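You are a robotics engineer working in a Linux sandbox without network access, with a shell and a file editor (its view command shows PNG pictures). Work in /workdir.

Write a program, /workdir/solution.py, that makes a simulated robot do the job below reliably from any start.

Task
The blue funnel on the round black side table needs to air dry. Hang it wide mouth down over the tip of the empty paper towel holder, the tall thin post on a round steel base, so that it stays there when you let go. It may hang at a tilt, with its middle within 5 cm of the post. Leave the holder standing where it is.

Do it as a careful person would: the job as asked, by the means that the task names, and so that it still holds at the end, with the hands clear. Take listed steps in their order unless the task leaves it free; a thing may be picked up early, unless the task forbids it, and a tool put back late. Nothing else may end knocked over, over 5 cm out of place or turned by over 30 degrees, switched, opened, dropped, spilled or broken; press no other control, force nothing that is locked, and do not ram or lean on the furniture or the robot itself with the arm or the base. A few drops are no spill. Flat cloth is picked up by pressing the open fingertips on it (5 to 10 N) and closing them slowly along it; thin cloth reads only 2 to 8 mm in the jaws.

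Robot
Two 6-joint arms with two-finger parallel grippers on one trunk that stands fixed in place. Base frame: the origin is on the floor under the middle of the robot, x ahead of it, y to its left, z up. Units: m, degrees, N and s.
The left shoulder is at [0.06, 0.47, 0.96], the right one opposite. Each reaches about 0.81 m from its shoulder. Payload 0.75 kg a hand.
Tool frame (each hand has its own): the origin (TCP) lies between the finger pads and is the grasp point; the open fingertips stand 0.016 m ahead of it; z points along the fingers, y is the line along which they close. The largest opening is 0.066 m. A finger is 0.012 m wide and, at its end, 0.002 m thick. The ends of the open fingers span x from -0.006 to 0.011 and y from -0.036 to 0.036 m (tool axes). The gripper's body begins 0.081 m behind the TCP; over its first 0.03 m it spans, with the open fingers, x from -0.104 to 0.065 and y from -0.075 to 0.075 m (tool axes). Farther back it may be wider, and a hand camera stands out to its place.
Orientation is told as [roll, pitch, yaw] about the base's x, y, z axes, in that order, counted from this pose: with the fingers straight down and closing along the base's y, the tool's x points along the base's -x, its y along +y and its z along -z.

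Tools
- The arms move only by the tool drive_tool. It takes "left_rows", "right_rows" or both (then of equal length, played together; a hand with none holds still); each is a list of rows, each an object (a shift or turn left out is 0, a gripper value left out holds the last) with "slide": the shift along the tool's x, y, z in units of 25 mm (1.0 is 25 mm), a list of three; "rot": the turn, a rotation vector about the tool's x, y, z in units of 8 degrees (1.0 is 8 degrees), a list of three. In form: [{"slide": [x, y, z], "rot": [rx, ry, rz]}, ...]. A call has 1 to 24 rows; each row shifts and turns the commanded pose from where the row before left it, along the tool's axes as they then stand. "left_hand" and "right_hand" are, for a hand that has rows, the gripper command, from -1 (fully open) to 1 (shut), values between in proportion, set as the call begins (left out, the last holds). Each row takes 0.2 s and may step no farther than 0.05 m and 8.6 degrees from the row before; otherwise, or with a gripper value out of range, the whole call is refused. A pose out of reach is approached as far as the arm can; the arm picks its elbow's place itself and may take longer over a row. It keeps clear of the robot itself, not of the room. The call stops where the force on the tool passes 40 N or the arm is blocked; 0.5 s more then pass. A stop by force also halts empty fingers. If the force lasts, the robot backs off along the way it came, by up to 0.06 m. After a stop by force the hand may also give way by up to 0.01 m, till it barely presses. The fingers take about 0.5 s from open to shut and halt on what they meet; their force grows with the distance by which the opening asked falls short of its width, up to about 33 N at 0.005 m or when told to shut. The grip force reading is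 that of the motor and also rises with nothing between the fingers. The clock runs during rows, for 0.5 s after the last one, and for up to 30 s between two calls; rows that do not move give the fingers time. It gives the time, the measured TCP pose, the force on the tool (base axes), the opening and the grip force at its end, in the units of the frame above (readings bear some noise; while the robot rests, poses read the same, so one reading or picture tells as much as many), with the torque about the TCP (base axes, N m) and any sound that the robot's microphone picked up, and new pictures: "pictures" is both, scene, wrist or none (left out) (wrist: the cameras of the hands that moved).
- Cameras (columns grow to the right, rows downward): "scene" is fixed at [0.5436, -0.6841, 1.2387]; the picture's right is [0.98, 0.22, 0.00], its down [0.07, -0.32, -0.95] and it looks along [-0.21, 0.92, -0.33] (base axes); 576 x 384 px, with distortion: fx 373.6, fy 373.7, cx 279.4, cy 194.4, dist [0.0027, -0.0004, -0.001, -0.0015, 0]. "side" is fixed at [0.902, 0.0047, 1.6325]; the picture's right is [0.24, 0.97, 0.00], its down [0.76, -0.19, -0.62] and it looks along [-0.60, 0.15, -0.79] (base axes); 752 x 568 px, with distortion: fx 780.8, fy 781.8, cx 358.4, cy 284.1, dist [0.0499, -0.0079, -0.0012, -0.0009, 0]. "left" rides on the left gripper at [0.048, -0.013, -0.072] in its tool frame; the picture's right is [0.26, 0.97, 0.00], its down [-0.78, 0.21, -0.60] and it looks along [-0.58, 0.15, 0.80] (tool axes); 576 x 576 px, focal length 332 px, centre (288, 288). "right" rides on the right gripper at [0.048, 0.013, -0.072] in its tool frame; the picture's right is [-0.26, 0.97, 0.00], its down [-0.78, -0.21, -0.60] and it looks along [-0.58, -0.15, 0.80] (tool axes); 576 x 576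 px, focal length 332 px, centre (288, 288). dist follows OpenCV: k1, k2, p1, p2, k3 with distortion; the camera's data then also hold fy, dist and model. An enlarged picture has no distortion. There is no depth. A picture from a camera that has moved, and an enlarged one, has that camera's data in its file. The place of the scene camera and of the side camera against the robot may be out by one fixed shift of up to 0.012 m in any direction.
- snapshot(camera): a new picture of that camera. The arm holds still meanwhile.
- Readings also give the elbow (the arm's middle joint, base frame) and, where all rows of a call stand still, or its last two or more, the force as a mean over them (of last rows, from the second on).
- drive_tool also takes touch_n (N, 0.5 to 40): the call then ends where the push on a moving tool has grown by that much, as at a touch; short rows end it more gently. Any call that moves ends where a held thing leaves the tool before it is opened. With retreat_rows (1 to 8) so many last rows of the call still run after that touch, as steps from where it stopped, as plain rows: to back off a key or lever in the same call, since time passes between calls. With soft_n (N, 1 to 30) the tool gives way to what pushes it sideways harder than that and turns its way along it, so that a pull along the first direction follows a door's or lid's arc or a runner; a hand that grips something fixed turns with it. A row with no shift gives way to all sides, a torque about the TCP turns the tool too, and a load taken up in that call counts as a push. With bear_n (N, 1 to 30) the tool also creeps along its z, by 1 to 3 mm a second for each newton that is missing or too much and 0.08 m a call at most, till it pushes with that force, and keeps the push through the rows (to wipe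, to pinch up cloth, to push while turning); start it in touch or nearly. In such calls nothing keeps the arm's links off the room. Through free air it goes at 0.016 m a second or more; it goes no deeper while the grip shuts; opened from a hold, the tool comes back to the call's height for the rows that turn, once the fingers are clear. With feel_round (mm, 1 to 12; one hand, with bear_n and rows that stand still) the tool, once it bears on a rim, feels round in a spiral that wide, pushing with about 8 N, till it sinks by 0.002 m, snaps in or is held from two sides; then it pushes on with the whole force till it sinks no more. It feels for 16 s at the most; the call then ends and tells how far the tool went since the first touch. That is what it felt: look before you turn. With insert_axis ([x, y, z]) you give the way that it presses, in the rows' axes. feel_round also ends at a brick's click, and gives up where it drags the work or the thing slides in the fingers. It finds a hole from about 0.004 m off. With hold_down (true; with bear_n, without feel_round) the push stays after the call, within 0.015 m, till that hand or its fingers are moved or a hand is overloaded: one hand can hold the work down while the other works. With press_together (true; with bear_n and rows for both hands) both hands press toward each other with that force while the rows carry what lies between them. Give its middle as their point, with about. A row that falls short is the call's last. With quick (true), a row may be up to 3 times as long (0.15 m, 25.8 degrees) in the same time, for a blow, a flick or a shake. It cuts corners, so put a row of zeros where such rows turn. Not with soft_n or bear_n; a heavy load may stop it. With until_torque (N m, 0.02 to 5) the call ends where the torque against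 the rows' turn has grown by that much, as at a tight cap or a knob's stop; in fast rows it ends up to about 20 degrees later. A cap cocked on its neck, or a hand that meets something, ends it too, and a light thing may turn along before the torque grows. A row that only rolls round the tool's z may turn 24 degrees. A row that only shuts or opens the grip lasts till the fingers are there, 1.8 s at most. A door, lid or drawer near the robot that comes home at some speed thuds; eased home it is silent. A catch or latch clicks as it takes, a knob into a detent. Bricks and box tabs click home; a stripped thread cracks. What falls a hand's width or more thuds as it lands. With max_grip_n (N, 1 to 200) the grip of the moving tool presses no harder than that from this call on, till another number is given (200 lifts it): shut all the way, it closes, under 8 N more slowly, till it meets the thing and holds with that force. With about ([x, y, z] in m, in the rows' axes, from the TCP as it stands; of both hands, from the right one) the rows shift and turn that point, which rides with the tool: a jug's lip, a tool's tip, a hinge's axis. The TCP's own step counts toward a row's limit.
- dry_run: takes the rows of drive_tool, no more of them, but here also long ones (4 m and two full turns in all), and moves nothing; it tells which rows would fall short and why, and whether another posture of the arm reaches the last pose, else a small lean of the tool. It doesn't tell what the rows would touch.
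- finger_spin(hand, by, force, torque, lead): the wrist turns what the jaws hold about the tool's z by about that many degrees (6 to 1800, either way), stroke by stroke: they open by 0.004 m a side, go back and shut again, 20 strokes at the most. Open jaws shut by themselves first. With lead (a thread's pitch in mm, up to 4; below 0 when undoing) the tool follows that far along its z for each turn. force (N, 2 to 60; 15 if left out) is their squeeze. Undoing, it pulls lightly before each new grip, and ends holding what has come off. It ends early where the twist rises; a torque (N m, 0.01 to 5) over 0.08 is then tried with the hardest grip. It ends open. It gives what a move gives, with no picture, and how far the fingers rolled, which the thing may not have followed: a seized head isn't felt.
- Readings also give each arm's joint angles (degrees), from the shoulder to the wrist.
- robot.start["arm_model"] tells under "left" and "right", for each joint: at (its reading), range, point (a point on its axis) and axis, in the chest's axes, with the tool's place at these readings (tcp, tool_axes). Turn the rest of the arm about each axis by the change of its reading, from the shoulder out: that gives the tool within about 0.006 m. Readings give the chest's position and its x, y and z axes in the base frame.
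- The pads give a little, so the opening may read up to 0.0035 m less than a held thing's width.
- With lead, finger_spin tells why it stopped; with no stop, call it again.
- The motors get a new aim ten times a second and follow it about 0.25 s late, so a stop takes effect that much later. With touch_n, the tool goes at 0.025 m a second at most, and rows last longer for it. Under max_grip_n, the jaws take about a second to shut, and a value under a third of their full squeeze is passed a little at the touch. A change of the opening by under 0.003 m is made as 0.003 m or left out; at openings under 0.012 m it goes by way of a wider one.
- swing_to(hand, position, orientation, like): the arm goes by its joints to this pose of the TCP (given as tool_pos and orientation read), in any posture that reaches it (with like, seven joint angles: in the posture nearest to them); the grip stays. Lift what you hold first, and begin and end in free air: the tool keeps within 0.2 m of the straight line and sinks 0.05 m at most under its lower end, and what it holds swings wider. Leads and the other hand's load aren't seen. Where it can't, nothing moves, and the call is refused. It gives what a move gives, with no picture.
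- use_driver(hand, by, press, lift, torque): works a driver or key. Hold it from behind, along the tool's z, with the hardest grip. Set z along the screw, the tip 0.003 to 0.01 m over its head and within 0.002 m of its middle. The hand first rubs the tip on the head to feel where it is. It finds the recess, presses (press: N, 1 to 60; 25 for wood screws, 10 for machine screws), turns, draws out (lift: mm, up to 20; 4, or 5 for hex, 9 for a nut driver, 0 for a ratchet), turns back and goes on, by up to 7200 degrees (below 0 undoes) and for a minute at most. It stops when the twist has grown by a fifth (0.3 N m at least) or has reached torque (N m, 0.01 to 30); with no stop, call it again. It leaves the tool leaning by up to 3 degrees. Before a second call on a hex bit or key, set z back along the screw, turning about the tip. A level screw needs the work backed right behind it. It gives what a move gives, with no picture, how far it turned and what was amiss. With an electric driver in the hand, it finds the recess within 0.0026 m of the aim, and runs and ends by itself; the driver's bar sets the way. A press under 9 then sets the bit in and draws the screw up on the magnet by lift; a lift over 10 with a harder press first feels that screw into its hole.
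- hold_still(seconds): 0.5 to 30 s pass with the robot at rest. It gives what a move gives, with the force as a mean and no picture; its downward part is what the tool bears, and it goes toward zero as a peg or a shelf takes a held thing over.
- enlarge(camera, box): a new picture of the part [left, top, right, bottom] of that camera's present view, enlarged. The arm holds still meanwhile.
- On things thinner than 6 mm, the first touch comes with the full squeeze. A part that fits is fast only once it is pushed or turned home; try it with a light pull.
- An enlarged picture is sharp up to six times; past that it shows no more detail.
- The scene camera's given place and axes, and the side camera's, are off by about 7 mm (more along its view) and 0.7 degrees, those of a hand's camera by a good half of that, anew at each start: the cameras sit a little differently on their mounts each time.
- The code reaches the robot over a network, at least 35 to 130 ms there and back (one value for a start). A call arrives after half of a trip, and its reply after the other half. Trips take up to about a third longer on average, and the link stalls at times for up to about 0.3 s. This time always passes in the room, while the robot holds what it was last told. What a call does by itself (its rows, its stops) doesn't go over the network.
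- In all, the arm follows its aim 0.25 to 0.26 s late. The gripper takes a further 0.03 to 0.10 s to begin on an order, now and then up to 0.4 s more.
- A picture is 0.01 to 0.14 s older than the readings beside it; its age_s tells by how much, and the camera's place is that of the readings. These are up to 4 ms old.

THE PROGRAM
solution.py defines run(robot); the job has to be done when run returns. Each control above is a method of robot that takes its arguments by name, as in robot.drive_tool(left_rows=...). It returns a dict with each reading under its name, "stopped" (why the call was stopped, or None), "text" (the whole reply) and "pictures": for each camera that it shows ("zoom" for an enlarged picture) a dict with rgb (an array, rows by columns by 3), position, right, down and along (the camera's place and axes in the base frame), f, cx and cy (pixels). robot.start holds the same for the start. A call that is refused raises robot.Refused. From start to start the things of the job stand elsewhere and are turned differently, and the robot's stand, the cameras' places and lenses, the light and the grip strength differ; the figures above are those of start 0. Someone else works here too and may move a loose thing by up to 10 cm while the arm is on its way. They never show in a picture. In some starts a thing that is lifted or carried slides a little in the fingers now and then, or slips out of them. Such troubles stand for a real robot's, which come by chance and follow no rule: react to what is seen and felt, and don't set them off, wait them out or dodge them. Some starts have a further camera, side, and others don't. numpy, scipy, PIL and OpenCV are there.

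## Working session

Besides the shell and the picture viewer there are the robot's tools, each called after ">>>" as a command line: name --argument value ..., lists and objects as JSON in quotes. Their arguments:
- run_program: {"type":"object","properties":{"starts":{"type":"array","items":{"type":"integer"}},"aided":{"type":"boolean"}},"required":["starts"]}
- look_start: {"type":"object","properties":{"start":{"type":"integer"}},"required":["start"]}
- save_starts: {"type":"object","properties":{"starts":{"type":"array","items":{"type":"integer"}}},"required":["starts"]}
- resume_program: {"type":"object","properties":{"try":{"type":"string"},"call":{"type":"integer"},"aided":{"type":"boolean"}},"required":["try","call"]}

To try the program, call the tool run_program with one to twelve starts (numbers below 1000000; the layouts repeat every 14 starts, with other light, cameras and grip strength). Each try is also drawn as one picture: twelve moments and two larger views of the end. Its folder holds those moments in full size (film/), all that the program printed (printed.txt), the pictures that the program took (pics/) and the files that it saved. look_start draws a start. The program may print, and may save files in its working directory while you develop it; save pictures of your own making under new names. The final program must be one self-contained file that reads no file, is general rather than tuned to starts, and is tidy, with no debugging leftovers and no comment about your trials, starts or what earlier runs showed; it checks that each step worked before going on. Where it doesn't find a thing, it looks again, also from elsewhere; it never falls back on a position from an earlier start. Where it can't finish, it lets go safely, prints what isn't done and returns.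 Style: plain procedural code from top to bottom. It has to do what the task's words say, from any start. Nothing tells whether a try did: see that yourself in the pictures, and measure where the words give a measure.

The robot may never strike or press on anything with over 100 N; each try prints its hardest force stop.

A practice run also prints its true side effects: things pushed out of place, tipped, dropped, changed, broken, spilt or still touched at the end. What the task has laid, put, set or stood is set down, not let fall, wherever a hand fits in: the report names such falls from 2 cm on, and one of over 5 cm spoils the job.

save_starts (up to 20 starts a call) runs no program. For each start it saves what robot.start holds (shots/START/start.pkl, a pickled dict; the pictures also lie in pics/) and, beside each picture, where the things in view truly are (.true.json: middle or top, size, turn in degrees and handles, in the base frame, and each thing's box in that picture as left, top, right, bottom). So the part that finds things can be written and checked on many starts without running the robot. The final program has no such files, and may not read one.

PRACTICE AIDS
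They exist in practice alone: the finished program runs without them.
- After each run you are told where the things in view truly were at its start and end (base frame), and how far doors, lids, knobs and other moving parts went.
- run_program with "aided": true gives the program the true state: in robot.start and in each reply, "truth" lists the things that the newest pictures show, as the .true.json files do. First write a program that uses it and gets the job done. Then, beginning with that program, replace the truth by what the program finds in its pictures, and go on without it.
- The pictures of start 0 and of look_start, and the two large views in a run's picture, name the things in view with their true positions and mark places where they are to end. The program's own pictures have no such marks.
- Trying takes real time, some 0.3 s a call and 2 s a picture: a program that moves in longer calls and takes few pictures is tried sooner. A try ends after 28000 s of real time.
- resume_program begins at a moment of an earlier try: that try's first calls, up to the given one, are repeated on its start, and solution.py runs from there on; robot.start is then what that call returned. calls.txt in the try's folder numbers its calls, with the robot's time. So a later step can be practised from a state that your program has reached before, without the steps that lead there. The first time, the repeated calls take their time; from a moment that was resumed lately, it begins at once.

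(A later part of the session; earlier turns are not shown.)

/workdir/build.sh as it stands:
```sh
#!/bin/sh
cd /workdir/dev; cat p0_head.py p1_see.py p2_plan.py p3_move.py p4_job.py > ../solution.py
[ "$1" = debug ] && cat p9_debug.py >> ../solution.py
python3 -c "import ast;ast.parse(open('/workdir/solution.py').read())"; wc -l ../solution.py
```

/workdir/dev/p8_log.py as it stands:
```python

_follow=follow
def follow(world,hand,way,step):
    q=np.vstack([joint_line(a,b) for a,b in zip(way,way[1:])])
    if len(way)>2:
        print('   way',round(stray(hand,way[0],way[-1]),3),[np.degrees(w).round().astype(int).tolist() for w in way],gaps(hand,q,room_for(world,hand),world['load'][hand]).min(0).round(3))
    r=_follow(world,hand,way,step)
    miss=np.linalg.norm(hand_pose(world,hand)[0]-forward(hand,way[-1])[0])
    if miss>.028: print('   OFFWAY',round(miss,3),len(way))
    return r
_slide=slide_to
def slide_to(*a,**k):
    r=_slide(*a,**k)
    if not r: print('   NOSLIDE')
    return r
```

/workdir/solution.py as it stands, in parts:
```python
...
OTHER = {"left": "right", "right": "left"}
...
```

View /workdir/runs/038_start149/film.png

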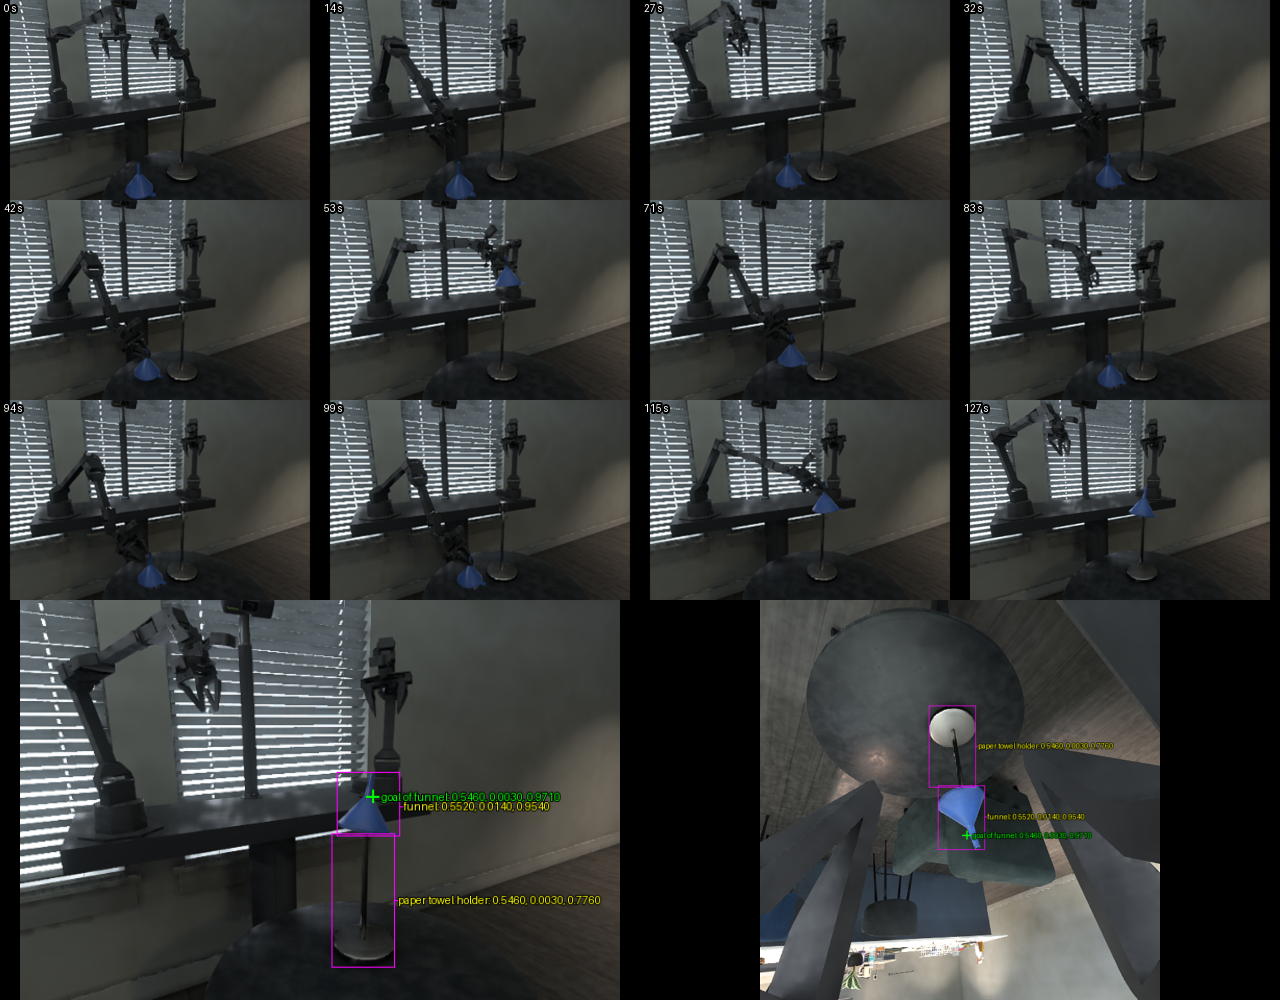

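```bash
cd /workdir && cat > dev/p8_test.py <<'EOF'

BLIND=[]
_plan=plan_grip
def plan_grip(world):
    r=_plan(world)
    if not BLIND:
        BLIND.append(OTHER[r[0]]); world['sightings'].pop(BLIND[0],None)
    return r
_picture=picture
def picture(world,hand):
    p=_picture(world,hand)
    if hand in BLIND: p['rgb']=p['rgb']*0+255
    return p
_release=release
def release(world,hand):
    T={t['name']:t for t in world['robot'].snapshot(camera='scene')['truth']}
    if 'funnel' in T and 'paper towel holder' in T:
        y=np.radians(T['funnel']['yaw']); tr=np.array(T['funnel']['centre'])-.01*np.array([np.cos(y),np.sin(y),0])-np.array(T['paper towel holder']['centre'])-[0,0,.1765]
        print('REL',(tr*1000).round(),T['funnel']['tilt'],T['paper towel holder']['tilt'])
    _release(world,hand)
EOF
./build.sh; cat dev/p8_test.py dev/p8_log.py dev/p9_debug.py >> solution.py; sed -i 's/if l\[:1\] not in (\x27 \x27,\x27\x27) and not l.startswith((\x27WATCH\x27,\x27PLAN\x27))/if l[:1] not in (\x27 \x27,\x27\x27) and not l.startswith((\x27WATCH\x27,\x27PLAN\x27,\x27Looking\x27))/' solution.py; tail -2 solution.py
```

```text
1156 ../solution.py
    open('log.txt','w').write(b.getvalue())
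    print(' | '.join(l[:110] for l in b.getvalue().split('\n') if l[:1] not in (' ','') and not l.startswith(('WATCH','PLAN','Looking'))))
```

>>> run_program --starts '[14,15,16,17,18,19,20,21,22,24,25,26]' --aided true

```text
start 14: the program ran to its end; ended at 127 s after 96 calls; force stops 0; side effects: none; picture: runs/039_start14/film.png
truly, at the start (base frame, m): funnel middle [0.357, -0.023, 0.662], turned -159.0 degrees; paper towel holder middle [0.625, 0.167, 0.776], turned -107.0 degrees
truly, at the end (base frame, m): funnel middle [0.623, 0.158, 0.956], turned -104.0 degrees; paper towel holder middle [0.625, 0.167, 0.776], turned -107.0 degrees
REL [ 2.  3. 18.] 3 0 | Done: the funnel hangs on the post.

start 15: the program ran to its end; ended at 190 s after 133 calls; force stops 0; side effects: none; picture: runs/039_start15/film.png
truly, at the start (base frame, m): funnel middle [0.376, -0.079, 0.662], turned -97.0 degrees; paper towel holder middle [0.539, 0.143, 0.776], turned -72.0 degrees
truly, at the end (base frame, m): funnel middle [0.466, -0.128, 0.662], turned -97.0 degrees; paper towel holder middle [0.539, 0.143, 0.776], turned -72.0 degrees; round side table middle [0.514, 0.052, 0.3], turned 45.0 degrees
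Trouble: the funnel isn't where it was. | Trouble: the funnel isn't where the hand can take it as planned. | Trouble: the funnel isn't where it was. | Trouble: the funnel isn't where it was. | Trouble: the funnel isn't where it was. | Trouble: the funnel isn't where the hand can take it as planned. | Trouble: the funnel isn't where it was. | Not done: the funnel does not hang on the post.

start 16: the program ran to its end; ended at 199 s after 143 calls; force stops 0; side effects: none; picture: runs/039_start16/film.png
truly, at the start (base frame, m): funnel middle [0.309, 0.195, 0.662], turned -143.0 degrees; paper towel holder middle [0.55, 0.071, 0.776], turned 59.0 degrees
truly, at the end (base frame, m): funnel middle [0.549, 0.062, 0.957], turned -91.0 degrees; paper towel holder middle [0.55, 0.071, 0.776], turned 59.0 degrees
Trouble: the free hand's camera doesn't make out the holder. | REL [-1.  5. 13.] 5 0 | Done: the funnel hangs on the post.

start 17: the program ran to its end; ended at 226 s after 142 calls; force stops 0; side effects: none; picture: runs/039_start17/film.png
truly, at the start (base frame, m): funnel middle [0.263, 0.192, 0.662], turned 33.0 degrees; paper towel holder middle [0.487, 0.152, 0.776], turned -156.0 degrees
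truly, at the end (base frame, m): funnel middle [0.475, 0.157, 0.953], turned 132.0 degrees; paper towel holder middle [0.487, 0.152, 0.776], turned -156.0 degrees
Trouble: the funnel isn't where the hand can take it as planned. | Trouble: the funnel slipped out of the fingers. | REL [-8. -6.  4.] 3 3 | Done: the funnel hangs on the post.

start 18: the program ran to its end; ended at 129 s after 100 calls; force stops 0; side effects: none; picture: runs/039_start18/film.png
truly, at the start (base frame, m): funnel middle [0.398, 0.186, 0.662], turned 112.0 degrees; paper towel holder middle [0.565, 0.012, 0.776], turned 38.0 degrees
truly, at the end (base frame, m): funnel middle [0.558, 0.023, 0.954], turned 121.0 degrees; paper towel holder middle [0.565, 0.012, 0.776], turned 38.0 degrees
REL [-2.  2.  1.] 10 0 | Done: the funnel hangs on the post.

start 19: the program ran to its end; ended at 147 s after 104 calls; force stops 0; side effects: none; picture: runs/039_start19/film.png
truly, at the start (base frame, m): funnel middle [0.368, 0.067, 0.662], turned 132.0 degrees; paper towel holder middle [0.599, -0.026, 0.776], turned 88.0 degrees
truly, at the end (base frame, m): funnel middle [0.372, 0.064, 0.662], turned 132.0 degrees; paper towel holder middle [0.599, -0.026, 0.776], turned 88.0 degrees; round side table middle [0.523, 0.072, 0.3], turned -45.0 degrees
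Trouble: the funnel isn't where it was. | Trouble: the funnel isn't where it was. | Trouble: the funnel isn't where it was. | Trouble: the funnel isn't where it was. | Trouble: the funnel isn't where it was. | Trouble: the funnel isn't where it was. | Trouble: the funnel isn't where it was. | Not done: the funnel does not hang on the post.

start 20: the program ran to its end; ended at 107 s after 89 calls; force stops 0; side effects: none; picture: runs/039_start20/film.png
truly, at the start (base frame, m): funnel middle [0.41, -0.19, 0.662], turned 1.0 degrees; paper towel holder middle [0.338, 0.002, 0.776], turned 149.0 degrees
truly, at the end (base frame, m): funnel middle [0.347, 0.004, 0.956], turned 21.0 degrees; paper towel holder middle [0.338, 0.002, 0.776], turned 149.0 degrees
REL [-0. -4. 17.] 1 0 | Done: the funnel hangs on the post.

start 21: the program ran to its end; ended at 135 s after 103 calls; force stops 0; side effects: none; picture: runs/039_start21/film.png
truly, at the start (base frame, m): funnel middle [0.311, 0.21, 0.662], turned 93.0 degrees; paper towel holder middle [0.487, -0.056, 0.776], turned -151.0 degrees
truly, at the end (base frame, m): funnel middle [0.476, -0.05, 0.954], turned 138.0 degrees; paper towel holder middle [0.487, -0.056, 0.776], turned -151.0 degrees
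REL [-3. -2.  7.] 3 0 | Done: the funnel hangs on the post.

start 22: the program ran to its end; ended at 364 s after 276 calls; force stops 0; side effects: none; picture: runs/039_start22/film.png
truly, at the start (base frame, m): funnel middle [0.364, 0.073, 0.662], turned -148.0 degrees; paper towel holder middle [0.699, 0.1, 0.776], turned -161.0 degrees
truly, at the end (base frame, m): funnel middle [0.704, 0.09, 0.955], turned -62.0 degrees; paper towel holder middle [0.699, 0.1, 0.776], turned -161.0 degrees
Trouble: the funnel isn't where the hand can take it as planned. | Trouble: the free hand's camera doesn't make out the holder. | Trouble: the free hand's camera doesn't make out the holder. | Trouble: the free hand's camera doesn't make out the holder. | REL [-7. -0.  2.] 14 2 | Done: the funnel hangs on the post.

start 24: the program ran to its end; ended at 364 s after 298 calls; force stops 0; side effects: none; picture: runs/039_start24/film.png
truly, at the start (base frame, m): funnel middle [0.437, 0.215, 0.662], turned 180.0 degrees; paper towel holder middle [0.565, -0.006, 0.776], turned -46.0 degrees
truly, at the end (base frame, m): funnel middle [0.552, -0.004, 0.954], turned 162.0 degrees; paper towel holder middle [0.565, -0.006, 0.776], turned -46.0 degrees
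Trouble: the free hand's camera doesn't make out the holder. | Trouble: the free hand's camera doesn't make out the holder. | Trouble: the free hand's camera doesn't make out the holder. | Trouble: the free hand's camera doesn't make out the holder. | REL [-7. -4. 21.] 5 0 | Done: the funnel hangs on the post.

start 25: the program ran to its end; ended at 201 s after 157 calls; force stops 0; side effects: none; picture: runs/039_start25/film.png
truly, at the start (base frame, m): funnel middle [0.614, -0.152, 0.662], turned 48.0 degrees; paper towel holder middle [0.532, 0.082, 0.776], turned 146.0 degrees
truly, at the end (base frame, m): funnel middle [0.527, 0.096, 0.953], turned 75.0 degrees; paper towel holder middle [0.532, 0.082, 0.776], turned 146.0 degrees
Trouble: the funnel isn't where it was. | REL [-10.   6.  19.] 8 0 | Done: the funnel hangs on the post.

start 26: the program ran to its end; ended at 115 s after 91 calls; force stops 0; side effects: none; picture: runs/039_start26/film.png
truly, at the start (base frame, m): funnel middle [0.618, -0.214, 0.662], turned 168.0 degrees; paper towel holder middle [0.461, 0.1, 0.776], turned -156.0 degrees
truly, at the end (base frame, m): funnel middle [0.451, 0.097, 0.956], turned -164.0 degrees; paper towel holder middle [0.461, 0.1, 0.776], turned -156.0 degrees
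REL [ 1.  3. 17.] 3 0 | Done: the funnel hangs on the post.
```

```bash
cd /workdir && ./build.sh && wc -l solution.py && cat dev/p0_head.py dev/p1_see.py
```

```text
1156 ../solution.py
1156 solution.py
"""Hang the blue funnel, wide mouth down, over the tip of the paper towel holder.

One hand takes the funnel by its spout, guided by its own camera. The camera of
the other hand watches funnel and post together and guides the funnel on.
Places are in the base frame, in metres. A pose of a hand is (point, axes); a
pose of a thing is (middle of its foot, unit vector along its axis).
"""
import cv2
import numpy as np
from scipy.spatial.transform import Rotation

UP = np.array([0.0, 0.0, 1.0])
HANDS = ("left", "right")
OTHER = {"left": "right", "right": "left"}
SIDE = {"left": 1.0, "right": -1.0}

# The things, as (radius, height) along their profiles.
FUNNEL = np.array([[0, 0], [.0575, 0], [.0575, .0056], [.0084, .0714], [.0063, .125], [0, .125]])
HOLDER = np.array([[0, 0], [.073, 0], [.073, .015], [.007, .020], [.007, .313], [.0177, .313],
                   [.0177, .349], [.014, .353], [0, .353]])
POST = HOLDER[-1, 1]
GRIP = 0.092           # height of the grip on the spout above the funnel's mouth
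SEAT = 0.060           # depth to which the post's tip enters a hanging funnel
APPROACH = 0.070       # from how far the fingers go straight at the spout
LIFT = 0.055           # how far the funnel is first lifted straight up
HOVER = 0.060          # height over the post's tip to which the funnel's mouth is carried
UPRIGHT = 14           # degrees of lean that a standing thing may seem to have through the cameras' errors
BLUE = 0.18            # blueness from which a pixel may be the funnel's
TRIES = 7              # how often the job is begun before it is given up
LOOKOUTS = 0.30, 0.44  # how far ahead of the robot the cameras are held to search the table

# The robot: links, joint ranges, the plank it stands on, and balls (x, y, z, radius) round a hand.
SHOULDER = {hand: np.array([0.06, 0.47 * SIDE[hand], 0.96]) for hand in HANDS}
UPPER_ARM, FOREARM, HAND_LENGTH = 0.306, 0.300, 0.200
CRANK = np.radians(11.3)
PLANK = np.array([[-0.3, -0.62, 0.77], [0.17, 0.62, 0.83]])
CAMERA = np.array([0.048, 0.0, -0.072])
HAND_BALLS = np.array([[.002, .03, .006, .010], [.002, -.03, .006, .010],
                       [0, .04, -.05, .022], [0, -.04, -.05, .022], [.048, 0, -.08, .022],
                       [.03, .05, -.105, .032], [.03, -.05, -.105, .032], [-.02, .05, -.105, .032],
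                       [-.02, -.05, -.105, .032], [-.08, 0, -.10, .03], [-.05, 0, -.135, .04],
                       [0, 0, -.15, .045]])


class Trouble(Exception):
    """A step did not work out."""


def unit(v):
    return v / np.linalg.norm(v, axis=-1, keepdims=True)


def level(v):
    return v * [1, 1, 0]


def angle(a, b):
    return np.degrees(np.arccos(np.clip(unit(a) @ unit(b), -1, 1)))


def turn(vector):
    return Rotation.from_rotvec(vector).as_matrix()


def turn_onto(a, b):
    """The shortest rotation that takes direction a to direction b."""
    return Rotation.align_vectors([b], [a])[0].as_matrix()


def across(axis, hint):
    """The unit vector square to axis that lies nearest to hint."""
    return unit(hint - (hint @ axis) * axis + 1e-7 * np.cross(axis, [0.3, 0.8, 0.5]))


def tip_of(holder):
    return holder[0] + POST * holder[1]


# ---------------------------------------------------------------- seeing

def centre_of(pic):
    return np.array([pic["cx"], pic["cy"]]) - 0.5


def project(pic, points):
    d = points - pic["position"]
    depth = np.maximum(d @ pic["along"], 1e-3)
    return np.stack([d @ pic["right"], d @ pic["down"]], -1) / depth[..., None] * pic["f"] + centre_of(pic)


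def rays(pic, pixels):
    xy = (pixels - centre_of(pic)) / pic["f"]
    return unit(pic["along"] + xy[..., :1] * pic["right"] + xy[..., 1:] * pic["down"])


def inside(pic, pixels, margin=0):
    size = np.array(pic["rgb"].shape[1::-1])
    return ((pixels >= margin) & (pixels <= size - 1 - margin)).all(-1)


def layers(pic):
    """Each pixel's excess of blue and its grey value, both plain and freed of the light's strength."""
    if "layers" not in pic:
        rgb = cv2.GaussianBlur(pic["rgb"].astype(np.float32), (0, 0), 0.7 if pic["f"] < 800 else 1.1)
        excess, grey = rgb[..., 2] - rgb[..., :2].max(-1), rgb.mean(-1)
        pic["layers"] = {"excess": excess, "blue": excess / (rgb[..., 2] / 2 + 60),
                         "grey": grey, "light": np.log(grey + 20)}
    return pic["layers"]


def sample(layer, pixels):
    pixels = pixels.astype(np.float32)
    return cv2.remap(layer, pixels[..., 0], pixels[..., 1], cv2.INTER_LINEAR, borderMode=cv2.BORDER_REPLICATE)


def outline(shape, pose, eye):
    """Points on the edges of a turned shape as seen from eye, and their normals square to the view.

    The funnel is known by its colour, so only its outer contour counts; the holder's creases do, too.
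    """
    foot, axis = pose
    x = across(axis, eye - foot)
    frame = np.array([x, np.cross(axis, x), axis])
    eye = frame @ (eye - foot)
    steps = np.diff(shape, axis=0)
    faces = unit(steps[:, ::-1] * [1, -1])
    points, tangents, normals = [], [], []

    def placed(a, flat):
        return np.stack([flat[..., 0] * np.cos(a), flat[..., 0] * np.sin(a), flat[..., 1] + 0 * a], -1)

    for j in range(1, len(steps)):
        (r, h), (nr, nh) = shape[j], faces[j]
        if faces[j - 1] @ steps[j] < 0:
            a = np.linspace(0, 2 * np.pi, int(24 + 900 * r), endpoint=False)
            below, above = (n[0] * (eye[0] * np.cos(a) - r) + n[1] * (eye[2] - h) > 0 for n in faces[j - 1:j + 1])
            a = a[below != above if shape is FUNNEL else below | above]
            points.append(placed(a, shape[j]))
            tangents.append(placed(a + np.pi / 2, np.array([1.0, 0])))
            normals.append(placed(a, faces[j - 1] + faces[j]))
        cosine = (r - nh / nr * (eye[2] - h)) / eye[0] if nr > 0.2 else 2
        if abs(cosine) < 1:
            count = int(np.clip(np.linalg.norm(steps[j]) / 0.003, 2, 40))
            a = np.repeat([np.arccos(cosine), -np.arccos(cosine)], count)
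            along = np.tile((np.arange(count) + 0.5) / count, 2)
            points.append(placed(a, shape[j] + along[:, None] * steps[j]))
            tangents.append(placed(a, steps[j]))
            normals.append(placed(a, faces[j]))
    points, tangents, normals = np.vstack(points), np.vstack(tangents), np.vstack(normals)
    view = unit(eye - points)
    reach = np.arange(-0.12, 0.12, 0.006) if shape is FUNNEL else np.arange(0.005, 0.2, 0.007)
    line = points[:, None] + reach[:, None] * view[:, None]
    radius = np.interp(line[..., 2], shape[1:-1, 1], shape[1:-1, 0], left=0, right=0)
    free = (np.hypot(line[..., 0], line[..., 1]) > radius - 0.0004).all(1)
    square = unit(np.cross(view, tangents))
    square *= np.sign((square * normals).sum(1))[:, None]
    return foot + points[free] @ frame, square[free] @ frame


def edges(pic, shape, pose, span):
    """Search the picture across the outline, span metres each way, for the nearest clear edge.

    Gives the outline points in view, their normals, the way to the edge and the size of a pixel
    there (both in metres), and how clear the edge is (0 to 1).
    """
    points, normals = outline(shape, pose, pic["position"])
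    pixels = project(pic, points)
    layer = layers(pic)
    keep = inside(pic, pixels, 3)
    if shape is HOLDER:
        keep &= sample(layer["blue"], pixels[None])[0] < BLUE
    points, normals, pixels = points[keep], normals[keep], pixels[keep]
    if len(points) < 5:
        return points, normals, np.zeros(len(points)), np.ones(len(points)), np.zeros(len(points))
    way = unit(np.stack([normals @ pic["right"], normals @ pic["down"]], -1))
    grain = 1e-4 / ((project(pic, points + 1e-4 * normals) - pixels) * way).sum(1)
    width = max(span / np.median(grain), 2.5)
    step = 0.7
    offsets = step * np.arange(-3 - int(width / step), 4 + int(width / step))
    spots = pixels[:, None] + offsets[:, None] * way[:, None]
    if shape is FUNNEL:
        rise = np.gradient(np.clip(sample(layer["blue"], spots), 0.04, 0.42), step, axis=1)
        slope, plain = np.maximum(-rise, 0) / 0.025, sample(layer["excess"], spots)
    else:
        rise = np.gradient(sample(layer["light"], spots), step, axis=1)
        # The top of the base mirrors the ceiling and is bright; its side mirrors the table and is dark.
        height = ((points - pose[0]) @ pose[1])[:, None]
        sense = np.select([height < 0.001, abs(height - HOLDER[2, 1]) < 0.001], [1, -1], np.sign(rise))
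        slope, plain = np.maximum(sense * rise, 0) / 0.035, sample(layer["grey"], spots)
    peaks = (slope >= np.roll(slope, 1, 1)) & (slope > np.roll(slope, -1, 1)) & inside(pic, spots)
    worth = (peaks * np.tanh(slope / 2) * np.exp(-(offsets / width) ** 2))[:, 3:-3]
    row, best = np.arange(len(points))[:, None], worth.argmax(1)[:, None] + 3
    # The edge lies at the middle of the change in the plain values round the steepest spot.
    around = best + np.arange(-3, 4)
    change = np.maximum(np.gradient(plain, axis=1)[row, around] * np.sign(rise[row, best]), 1e-6) ** 2
    way_to_edge = (change * offsets[around]).sum(1) / change.sum(1) * grain
    return points, normals, way_to_edge, grain, np.clip(slope[row, best][:, 0] - 0.4, 0, 1) * (worth.max(1) > 0)


def fit(pics, shape, pose, span=0.012):
    """Move a shape till its outline lies on the edges in pictures taken from one place.

    Gives its pose and the share of the outline in view that has found an edge.
    """
    foot, axis = pose
    for span in np.r_[np.geomspace(span, 0.002, 7), 0.002, 0.0015, 0.0015]:
        points, normals, gap, grain, clear = map(np.concatenate, zip(*(
            edges(pic, shape, (foot, axis), span) for pic in pics)))
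        if (clear > 0.3).sum() < 20:
            return pose, 0.0
        slopes = np.c_[normals, np.cross(points - foot, normals)]
        noise = np.maximum(0.6 * grain, span / 8)
        damping = np.eye(6) / 0.03 ** 2
        move = np.zeros(6)
        for slack in (4, 2, 1, 1):
            weight = clear / noise ** 2 / (1 + ((gap - slopes @ move) / (2 * slack * noise)) ** 2) ** 2
            move = np.linalg.solve(slopes.T * weight @ slopes + damping, slopes.T * weight @ gap)
        foot, axis = foot + move[:3], turn(move[3:]) @ axis
    close = abs(gap - slopes @ move) < np.maximum(1.2 * grain, 0.0007)
    return (foot, axis), float((clear * close).mean())


def rings(shape, pose):
    """Circles of points round a turned shape, one at each corner of its profile."""
    u = across(pose[1], np.array([1.0, 0, 0]))
    a = np.linspace(0, 2 * np.pi, 32, endpoint=False)[:, None]
    circle = np.cos(a) * u + np.sin(a) * np.cross(pose[1], u)
    return np.array([pose[0] + h * pose[1] + r * circle for r, h in shape[1:-1]])


def funnel_mask(pic, pose):
    mask = np.zeros(pic["rgb"].shape[:2], np.uint8)
    pixels = np.clip(project(pic, rings(FUNNEL, pose)), -3000, 3000).round().astype(np.int32)
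    for lower, upper in zip(pixels, pixels[1:]):
        cv2.fillConvexPoly(mask, cv2.convexHull(np.vstack([lower, upper])), 1)
    return mask


def blue_blobs(pic):
    """Masks of the largest blue patches, at a low and at a high demand on their colour."""
    blobs = []
    for threshold in (BLUE, 1.6 * BLUE):
        mask = cv2.morphologyEx((layers(pic)["blue"] > threshold).astype(np.uint8), cv2.MORPH_OPEN, np.ones((2, 2)))
        mask = cv2.morphologyEx(mask, cv2.MORPH_CLOSE, np.ones((5, 5)))
        _, labels, stats, _ = cv2.connectedComponentsWithStats(mask)
        for i in 1 + np.argsort(-stats[1:, cv2.CC_STAT_AREA])[:3]:
            blob = (labels == i).astype(np.uint8)
            if blob.sum() > 300 and not any(np.sum(blob & other) > 0.85 * other.sum() for other in blobs):
                blobs.append(blob)
    return blobs


def funnel_on_blob(pic, blob, axis):
    """The pose at which a funnel with this axis covers as much of the picture as blob, in the same place."""
    def measure(mask):
        m = cv2.moments(mask, True)
        return m["m00"], np.array([m["m10"], m["m01"]]) / max(m["m00"], 1)

    area, middle = measure(blob)
    aim, distance = middle, 0.055 * pic["f"] / np.sqrt(area / np.pi)
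    for _ in range(6):
        pose = pic["position"] + distance * rays(pic, aim) - 0.03 * axis, axis
        drawn_area, drawn_middle = measure(funnel_mask(pic, pose))
        if drawn_area == 0:
            break
        aim, distance = aim + middle - drawn_middle, max(distance * np.sqrt(drawn_area / area), 0.09)
    return pose


def near_robot(point, slack=0.0):
    """Whether a point lies in the space that the arms work in; blue things beyond it are the room's."""
    out = min(np.linalg.norm(level(point - SHOULDER[hand])) for hand in HANDS)
    return out < 0.85 + slack and 0.4 - slack < point[2] < 1.4


def find_funnel(pic, expected=None):
    """The funnel's pose and how well it explains the picture (0 to 1), or (None, 0)."""
    best, blobs = (None, 0.0), blue_blobs(pic)
    likely = UP if expected is None else expected[1]

    def better(guess):
        pose, support = fit([pic], FUNNEL, guess)
        mask = funnel_mask(pic, pose)
        covered = max((np.sum(mask & blob) / max(blob.sum(), 0.6 * mask.sum()) for blob in blobs), default=0)
        score = support * min(covered / 0.9, 1) ** 2 * near_robot(pose[0])
        # Seen into its mouth, a funnel is a plain oval that fits too easily; a toppled one has to fit better.
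        score *= 1 if angle(pose[1], likely) < 60 else 0.85
        return (pose, score) if score > best[1] + 0.03 else best

    if expected is not None:
        best = better(expected)
    headings = [spin_z(a)[:, 0] for a in np.arange(12) * np.pi / 6]
    axes = [likely] + [turn(0.14 * h) @ likely for h in headings[::3]] + [UP]
    axes += [unit(h - 0.43 * UP) for h in headings] + [unit(h + 1.5 * UP) for h in headings[::2]]
    for axis in axes:
        for blob in blobs:
            if best[1] < 0.72:
                guess = funnel_on_blob(pic, blob, axis)
                if near_robot(guess[0], 0.1):
                    best = better(guess)
    return best


def bright_discs(pic):
    """Places where a level, bright disc of the size of the holder's base may lie."""
    light, steel = layers(pic)["light"], layers(pic)["blue"] < BLUE
    found = []
    for threshold in np.log(np.geomspace(45, 250, 16)):
        mask = ((light > threshold) & steel).astype(np.uint8)
        for contour in cv2.findContours(mask, cv2.RETR_LIST, cv2.CHAIN_APPROX_NONE)[0]:
            area = cv2.contourArea(contour)
            if not 400 < area < 40000 or area < 0.7 * cv2.contourArea(cv2.convexHull(contour)):
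                continue
            sight = rays(pic, contour[:, 0].astype(float))
            within = (0.7 * contour[:, 0] + 0.3 * contour[:, 0].mean(0)).astype(int)
            if sight[:, 2].max() > -0.25 or mask[within[:, 1], within[:, 0]].mean() < 0.7:
                continue
            flat = sight[:, :2] / -sight[:, 2:]
            on = np.ones(len(flat), bool)
            for share in (85, 70, 60, 60):
                a, b, c = np.linalg.lstsq(np.c_[2 * flat[on], np.ones(on.sum())], (flat[on] ** 2).sum(1))[0]
                radius = np.sqrt(c + a * a + b * b)
                miss = abs(np.hypot(flat[:, 0] - a, flat[:, 1] - b) / radius - 1)
                on = miss <= np.percentile(miss, share)
            foot = pic["position"] + np.array([a, b, -1]) * HOLDER[2, 0] / radius - HOLDER[2, 1] * UP
            if miss[on].max() < 0.09 and 0.35 < foot[2] < 0.85:
                found.append((miss[on].max(), foot))
    feet = []
    for _, foot in sorted(found, key=lambda item: item[0]):
        if all(np.linalg.norm(foot - other) > 0.04 for other in feet):
            feet.append(foot)
    return feet[:4]


def lean_to_edges(pic, foot):
    """The axis, near the camera's reckoning of the vertical, along which post and knob show best."""
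    points, normals = outline(HOLDER, (foot, UP), pic["position"])
    height = points[:, 2] - foot[2]
    points, normals, height = points[height > 0.03], normals[height > 0.03], height[height > 0.03]
    ahead = unit(level(foot - pic["position"]))
    leans = np.array([a * ahead + b * np.cross(UP, ahead)
                      for a in np.arange(-0.2, 0.201, 0.016) for b in np.arange(-0.2, 0.201, 0.006)])
    moved = points + height[:, None] * (unit(leans + UP) - UP)[:, None]
    light = layers(pic)["light"]
    step = 0.0025 * normals
    contrast = abs(sample(light, project(pic, moved + step)) - sample(light, project(pic, moved - step)))
    score = (np.tanh(contrast / 0.25) * inside(pic, project(pic, moved))).mean(1)
    return unit(leans[score.argmax()] + UP)


def fit_holder(pics, pose, span):
    """A post that leans along the view looks much the same, so the fit starts from several such leans."""
    eye = pics[0]["position"]
    best = fit(pics, HOLDER, pose, span)
    ray, to_tip = unit(best[0][0] - eye), tip_of(best[0]) - eye
    for scale in (0.88, 0.94, 1.06, 1.12) if best[1] > 0.4 else ():
        beside = np.linalg.norm(np.cross(ray, scale * to_tip))
        foot = ray * (scale * to_tip @ ray + np.sqrt(max(POST ** 2 - beside ** 2, 0)))
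        best = max(best, fit(pics, HOLDER, (eye + foot, unit(scale * to_tip - foot)), 0.003), key=lambda f: f[1])
    return best


def find_holder(pic):
    """The holder's pose and the share of its outline that the picture bears out, or (None, 0)."""
    best = None, 0.0
    for foot in bright_discs(pic):
        pose, support = fit_holder([pic], (foot, lean_to_edges(pic, foot)), 0.006)
        if support > best[1] and angle(pose[1], UP) < UPRIGHT and inside(pic, project(pic, tip_of(pose)), 8):
            best = pose, support
    return best


def righted(pose, pic, vertical):
    """A pose seen in pic, corrected for the camera's tilt: in it the vertical seems to be as given."""
    fix = turn_onto(vertical, UP)
    return pic["position"] + fix @ (pose[0] - pic["position"]), fix @ pose[1]
```

```bash
cd /workdir && cat dev/p2_plan.py dev/p3_move.py
```

```text
# ---------------------------------------------------------------- planning
# Joints are in radians: waist, upper arm and forearm (both from the vertical), roll, bend, spin.

def spin_z(a):
    c, s, o = np.cos(a), np.sin(a), np.zeros_like(a)
    return np.stack([c, -s, o, s, c, o, o, o, o + 1], -1).reshape(np.shape(a) + (3, 3))


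def spin_y(a):
    c, s, o = np.cos(a), np.sin(a), np.zeros_like(a)
    return np.stack([c, o, s, o, o + 1, o, -s, o, c], -1).reshape(np.shape(a) + (3, 3))


def forward(hand, q):
    """Tool point, tool axes, elbow and wrist for one or many sets of joints."""
    waist = spin_z(q[..., 0])
    fore = waist @ spin_y(q[..., 2])
    elbow = SHOULDER[hand] + UPPER_ARM * (waist @ spin_y(q[..., 1]))[..., 2]
    wrist = elbow + FOREARM * fore[..., 2]
    axes = fore @ spin_z(q[..., 3]) @ spin_y(q[..., 4]) @ spin_z(q[..., 5])
    return wrist + HAND_LENGTH * axes[..., 2], axes, elbow, wrist


def spare_range(q):
    """How many degrees the joints keep from the nearest end of their useful ranges."""
    q = np.degrees(q)
    shoulder = q[..., 1] - np.degrees(CRANK)
    elbow = q[..., 2] - shoulder
    return np.min([70 - shoulder, shoulder + 60, (elbow - 24) / 2, 170 - elbow, 170 - abs(q[..., 3]),
                   126 - q[..., 4], q[..., 4] + 105, 173 - abs(q[..., 5]), 130 - abs(q[..., 0])], 0)


def inverse(hand, pose, near=None, spare=0):
    """Joints for a pose, with the wrist least twisted or nearest to the joints near; None if out of reach."""
    point, axes = pose
    v = point - HAND_LENGTH * axes[:, 2] - SHOULDER[hand]
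    d = np.linalg.norm(v)
    if not 0.05 < d < UPPER_ARM + FOREARM:
        return None
    lean = np.arctan2(np.hypot(v[0], v[1]), v[2])
    waist = np.arctan2(v[1], v[0])
    upper = lean - np.arccos((UPPER_ARM ** 2 + d * d - FOREARM ** 2) / (2 * UPPER_ARM * d))
    fore = lean + np.arccos((FOREARM ** 2 + d * d - UPPER_ARM ** 2) / (2 * FOREARM * d))
    m = (spin_z(waist) @ spin_y(fore)).T @ axes
    best = None
    for sign in (1, -1):
        roll = np.arctan2(sign * m[1, 2], sign * m[0, 2])
        bend = sign * np.arccos(np.clip(m[2, 2], -1, 1))
        rest = (spin_z(roll) @ spin_y(bend)).T @ m
        q = np.array([waist, upper, fore, roll, bend, np.arctan2(rest[1, 0], rest[0, 0])])
        cost = abs(roll) + abs(q[5]) if near is None else abs(q - near)[3:].sum() + abs(roll) / 2
        if spare_range(q) > spare and (best is None or cost < best[0]):
            best = cost, q
    return None if best is None else best[1]


def balls(hand, q, load=None):
    """Middles and radii of balls that cover the arm and the funnel that it holds (load, tool axes)."""
    point, axes, elbow, wrist = forward(hand, np.atleast_2d(q))
    cover = HAND_BALLS
    if load is not None:
        u = across(load[1], UP)
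        a = np.arange(8)[:, None] * np.pi / 4
        rim = load[0] + 0.008 * load[1] + 0.066 * (np.cos(a) * u + np.sin(a) * np.cross(load[1], u))
        cover = np.vstack([cover, np.c_[rim, np.full(8, 0.012)], [*(load[0] + 0.04 * load[1]), 0.04]])
    on_hand = point[:, None] + cover[:, :3] @ axes.transpose(0, 2, 1)
    on_arm = wrist[:, None] + np.linspace(0, 1, 7)[:, None] * (elbow - wrist)[:, None]
    return np.concatenate([on_hand, on_arm], 1), np.r_[cover[:, 3], np.full(7, 0.036)]


def gaps(hand, q, room, load=None):
    """Per set of joints, the free gaps to holder, robot, table and loose funnel."""
    p, r = balls(hand, q, load)
    far = np.full(len(p), 1.0)
    own = np.linalg.norm(p - np.clip(p, *PLANK), axis=-1)
    own = np.minimum(own, np.hypot(p[..., 0] + 0.05, p[..., 1]) - 0.09)
    own = np.minimum(own, np.linalg.norm(p - SHOULDER[hand], axis=-1) - 0.09)
    if room.get("arm") is not None:
        centres, radii = room["arm"]
        own = np.minimum(own, (np.linalg.norm(p[:, :, None] - centres[0], axis=-1) - radii).min(-1) - 0.02)
    holder = table = funnel = far
    if room.get("holder") is not None:
        d = p - room["holder"][0]
        out, high = np.hypot(d[..., 0], d[..., 1]), d[..., 2]
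        post = np.hypot(out, np.maximum(high - POST + 0.018, 0)) - 0.018
        holder = (post - r).min(1)
        base = np.hypot(np.maximum(out - 0.073, 0), np.maximum(high - 0.02, 0))
        table = (np.minimum(high, base) - r).min(1)
    if room.get("funnel") is not None and load is None:
        middle = room["funnel"][0] + 0.045 * room["funnel"][1]
        funnel = (np.linalg.norm(p - middle, axis=-1) - r - 0.08).min(1)
    return np.stack([holder, (own - r).min(1), table, funnel], -1)


def joint_line(a, b):
    """Sets of joints from a to b. A wrist that bends over passes its straight posture unrolled, or it would stall."""
    share = np.linspace(0, 1, 2 + int(np.degrees(abs(b - a).max()) / 3))
    q = a + share[:, None] * (b - a)
    if min(a[4], b[4]) < -0.15 and max(a[4], b[4]) > 0.15:
        straight = a[4] / (a[4] - b[4])
        roll = np.interp(share, [0, straight, 1], [0, np.interp(straight, share, q[:, 3]), 0])
        q[:, 3] -= roll
        q[:, 5] += roll
    return q


def stray(hand, start, goal):
    """How far any part of the arm strays from its straight line while the joints go from start to goal."""
    points = balls(hand, joint_line(start, goal))[0]
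    return np.linalg.norm(points - np.linspace(points[0], points[-1], len(points)), axis=-1).max()


def heading(hand, point):
    return np.arctan2(*(point - SHOULDER[hand])[1::-1])


def unrolled(q, before):
    """A nearly straight wrist would roll far for a slight turn of the hand; it keeps its roll instead."""
    roll = q[3] - before[3]
    return q if abs(q[4]) > 0.25 else np.r_[q[:3], before[3], q[4] * np.cos(roll), q[5] + roll]


def route(hand, start, goal, room, load=None):
    """A list of joint sets from start to goal with safe gaps all along, or None."""
    safe = np.array([0.07, 0.035, 0.05, 0.04])
    ends = gaps(hand, np.array([start, goal]), room, load)

    def shortfall(way):
        q = np.vstack([joint_line(a, b) for a, b in zip(way, way[1:])])
        points = forward(hand, q)[0]
        # Near an end that is itself tight, the gap only has to grow on the way out of it.
        away = np.linalg.norm(points[:, None] - points[[0, -1]], axis=-1)
        need = np.minimum(safe, (ends - 0.003 + 0.15 * away[..., None]).min(1))
        return np.maximum(need - gaps(hand, q, room, load), 0).max(0).sum()

    # Straight if that is clear; else up from the lower end, more or less aside, and then across.
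    best = shortfall([start, goal]), [start, (start + goal) / 2, goal]
    low, high = sorted((start, goal), key=lambda q: forward(hand, q)[0][2])
    point, axes = forward(hand, low)[:2]
    top = max(forward(hand, high)[0][2] + 0.02, 1.10)
    for reach in (0, 0.06, 0.12, 0.18):
        for a in np.arange(8 if reach else 1) * np.pi / 4:
            if best[0] == 0:
                return best[1]
            aside = level(point) + reach * spin_z(a)[:, 0]
            turned = spin_z(heading(hand, aside) - heading(hand, point)) @ axes
            column = [low]
            for z in (point[2] + 0.02, (point[2] + top) / 2, top):
                q = inverse(hand, (aside + z * UP, turned), column[-1])
                if q is not None:
                    column.append(unrolled(q, column[-1]))
                    way = column + [high] if low is start else [high] + column[::-1]
                    best = min(best, (shortfall(way), way), key=lambda tried: tried[0])
    # Failing that, bend the best of these ways at random.
    chance = np.random.default_rng(0)
    for _ in range(300):
        way, at = list(best[1]), chance.integers(1, len(best[1]) - 1)
        way[at] = way[at] + chance.normal(0, 0.15, 6)
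        if best[0] > 0.002 and spare_range(way[at]) > 2:
            best = min(best, (shortfall(way), way), key=lambda tried: tried[0])
    return best[1] if best[0] < 0.02 else None


def gaze(target, back, distance, sideways, offset):
    """The hand pose whose camera sees target from direction back, offset degrees beside the tool's z."""
    y = across(back, sideways)
    axes = np.column_stack([np.cross(y, -back), y, -back]) @ spin_y(np.radians(offset))
    return target + distance * back - axes @ CAMERA, axes


def grip_pose(funnel, z, height):
    """The hand on the spout, with the fingers pointing along z and the camera on the mouth's side."""
    foot, axis = funnel
    x = across(z, -axis)
    return foot + height * axis, np.column_stack([x, np.cross(z, x), z])


def drawn_back(pose, distance):
    return pose[0] - distance * pose[1][:, 2], pose[1]


def raised(pose, height):
    return pose[0] + height * UP, pose[1]


def standoff_pose(funnel, grip):
    """Where the hand halts before a grip, with the whole funnel in its view."""
    back = unit(0.5 * UP - grip[1][:, 2])
    return gaze(funnel[0] + 0.04 * funnel[1], back, 0.24, grip[1][:, 1], 18)


def in_hand(funnel, pose):
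    """The funnel's pose in the tool axes of a hand at pose."""
    return pose[1].T @ (funnel[0] - pose[0]), pose[1].T @ funnel[1]


def carrying_pose(hand, load, tip, depth, lean, swerve):
    """The hand pose that holds the funnel mouth down, with tip on its axis and depth inside it.

    The spout leans toward the shoulder by lean degrees; the fingers point swerve degrees off the arm.
    """
    frame = spin_z(heading(hand, tip) + np.radians(swerve)) @ spin_y(-np.radians(lean))
    ahead = across(load[1], UP)
    axes = frame @ np.array([ahead, np.cross(load[1], ahead), load[1]])
    return tip - depth * frame[:, 2] - axes @ load[0], axes


def strain(q):
    """A cost for joints near the ends of their ranges, and for a wrist so straight that it wobbles."""
    if q is None:
        return np.inf
    return max(12 - spare_range(q), 0) / 4 + max(18 - np.degrees(abs(q[4])), 0) / 20


def hover_pose(hand, load, tip):
    """The easiest pose from which to lower the funnel on to tip (None if there is none), and its cost."""
    best = None, np.inf
    for swerve in (0, 30, -30, 60, -60):
        for lean in (0, 10, -10, 20, -20):
            cost = abs(swerve) / 30 + abs(lean) / 8
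            if cost < best[1]:
                poses = [carrying_pose(hand, load, tip, depth, lean, swerve) for depth in (-HOVER, SEAT)]
                cost += sum(strain(inverse(hand, pose, spare=1)) for pose in poses)
                best = min(best, (poses[0], cost), key=lambda tried: tried[1])
    return best


def grip_options(funnel, room, height, spare):
    """Ways (hand, fingers' direction) to take the spout at this height and reach the post, the best first."""
    options = []
    for hand in HANDS:
        out = across(funnel[1], unit(level(funnel[0] - SHOULDER[hand])) if funnel[1][2] > 0.7 else -UP)
        for slant in range(15, 100, 5):
            ahead = np.sin(np.radians(slant)) * out - np.cos(np.radians(slant)) * funnel[1]
            load = in_hand(funnel, grip_pose(funnel, ahead, height))
            hover, later = hover_pose(hand, load, tip_of(room["holder"]))
            for swerve in (0, 15, -15, 30, -30, 45, -45, 60, -60, 80, -80, 100, -100) if hover else ():
                grip = grip_pose(funnel, turn(np.radians(swerve) * funnel[1]) @ ahead, height)
                q = inverse(hand, grip, spare=spare)
                if q is None:
                    continue
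                others = [inverse(hand, pose, q) for pose in (
                    standoff_pose(funnel, grip), drawn_back(grip, APPROACH), raised(grip, LIFT))]
                if any(other is None for other in others):
                    continue
                holder, own, table, _ = gaps(hand, np.array([q, *others]), room).min(0)
                if holder > 0.02 and own > 0.012 and table > -0.012:
                    crowding = max(0.09 - holder, 0) * 60 + max(0.05 - own, 0) * 80 + max(0.005 - table, 0) * 100
                    cost = later + strain(q) + crowding + abs(swerve) / 30 + abs(slant - 50) / 40
                    options.append((cost, hand, grip[1][:, 2]))
    return [option[1:] for option in sorted(options, key=lambda option: option[0])]


# ---------------------------------------------------------------- moving
# world holds the robot, its last readings, the things' poses and what each hand carries.

def joints(world, hand):
    a, mirror = np.radians(world["now"][hand + "_joint angles"]), -SIDE[hand]
    return np.array([mirror * a[0], a[1] + CRANK, a[1] + a[3], mirror * a[4], a[5], mirror * a[6]])


def hand_pose(world, hand):
    return forward(hand, joints(world, hand))[:2]


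def room_for(world, hand):
    return {"holder": world["holder"], "funnel": world["funnel"],
            "arm": balls(OTHER[hand], joints(world, OTHER[hand]), world["load"][OTHER[hand]])}


def rows_along(hand, way, step):
    """drive_tool rows that lead through sets of joints in steps of at most step metres, and where each begins."""
    q = np.vstack([way[0]] + [joint_line(a, b)[1:] for a, b in zip(way, way[1:])])
    points, axes = forward(hand, q)[:2]
    turns = Rotation.from_matrix(axes)
    lengths = np.max([np.linalg.norm(np.diff(points, axis=0), axis=1) / step,
                      np.degrees((turns[:-1].inv() * turns[1:]).magnitude()) / 6,
                      np.degrees(abs(np.diff(q, axis=0))).max(1) / 8], 0)
    marks = np.r_[0, np.cumsum(lengths + 1e-6)]
    at = np.linspace(0, marks[-1], 1 + int(np.ceil(marks[-1])))
    points, axes = forward(hand, np.column_stack([np.interp(at, marks, joint) for joint in q.T]))[:2]
    turns = Rotation.from_matrix(axes)
    slides = turns[:-1].inv().apply(np.diff(points, axis=0)) / 0.025
    rots = np.degrees((turns[:-1].inv() * turns[1:]).as_rotvec()) / 8
    return [{"slide": slide.tolist(), "rot": rot.tolist()} for slide, rot in zip(slides, rots)], points[:-1]


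def holds_spout(world, hand):
    return 0.006 < world["now"][hand + "_width"] < 0.022


def check_load(world):
    for hand in HANDS:
        if world["load"][hand] is not None and not holds_spout(world, hand):
            world["load"][hand] = None
            raise Trouble("the funnel slipped out of the fingers")


def drive(world, hand, rows, **options):
    """Play up to 24 rows; tells whether nothing stopped them."""
    world["now"] = world["robot"].drive_tool(**{hand + "_rows": rows}, **options)
    check_load(world)
    if world["now"]["stopped"]:
        print(f"The {hand} hand stopped: {world['now']['stopped']}")
    return not world["now"]["stopped"]


def follow(world, hand, way, step):
    """Drive through sets of joints; tells whether nothing stopped the hand.

    Rows count from where the hand is, so the rest is left out once the hand is off its way.
    """
    rows, points = rows_along(hand, way, step)
    for first in range(0, len(rows), 24):
        if np.linalg.norm(hand_pose(world, hand)[0] - points[first]) > 0.03:
            break
        if not drive(world, hand, rows[first:first + 24]):
            return False
    return True


def slide_to(world, hand, pose, step=0.012, tries=1, within=0.002):
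    """Go straight to a pose nearby, if the arm can. The soft joints leave a rest, which further tries take up."""
    for _ in range(tries):
        start = joints(world, hand)
        goal = inverse(hand, pose, start, -4)
        if goal is None or stray(hand, start, goal) > 0.02 or not follow(world, hand, [start, goal], step):
            return False
        if np.linalg.norm(hand_pose(world, hand)[0] - pose[0]) < within:
            break
    return True


def way_to(world, hand, pose):
    """A clear way to a pose, ending with the wrist least twisted; None if there is none."""
    start, goal = joints(world, hand), inverse(hand, pose)
    return None if goal is None else route(hand, start, goal, room_for(world, hand), world["load"][hand])


def travel(world, hand, pose, within=0.03):
    """Go to a pose by a way that keeps clear of everything known, planning anew if the hand falls short."""
    for _ in range(6):
        way = way_to(world, hand, pose)
        if way is None:
            raise Trouble(f"the {hand} hand has no clear way")
        follow(world, hand, way, 0.03 if world["load"][hand] is None else 0.022)
        point, axes = hand_pose(world, hand)
        twist = np.degrees(Rotation.from_matrix(axes.T @ pose[1]).magnitude())
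        if np.linalg.norm(point - pose[0]) < within and twist < 6:
            return
    raise Trouble(f"the {hand} hand did not get where it should")


def set_fingers(world, hand, command):
    drive(world, hand, [{}] * 3, **{hand + "_hand": command})


def picture(world, hand):
    return world["robot"].snapshot(camera=hand)["pictures"][hand]


def close_up(world, hand, pic, points):
    """An enlarged picture of the part of pic in which the points lie."""
    pixels = project(pic, points.reshape(-1, 3))
    size = np.array(pic["rgb"].shape[1::-1])
    half = np.clip(np.ptp(pixels, axis=0).max() / 2 + 8, 48, size.min() / 2)
    middle = np.clip((pixels.min(0) + pixels.max(0)) / 2, half, size - half)
    box = [int(v) for v in np.r_[middle - half, middle + half]]
    return world["robot"].enlarge(camera=hand, box=box)["pictures"]["zoom"]
```

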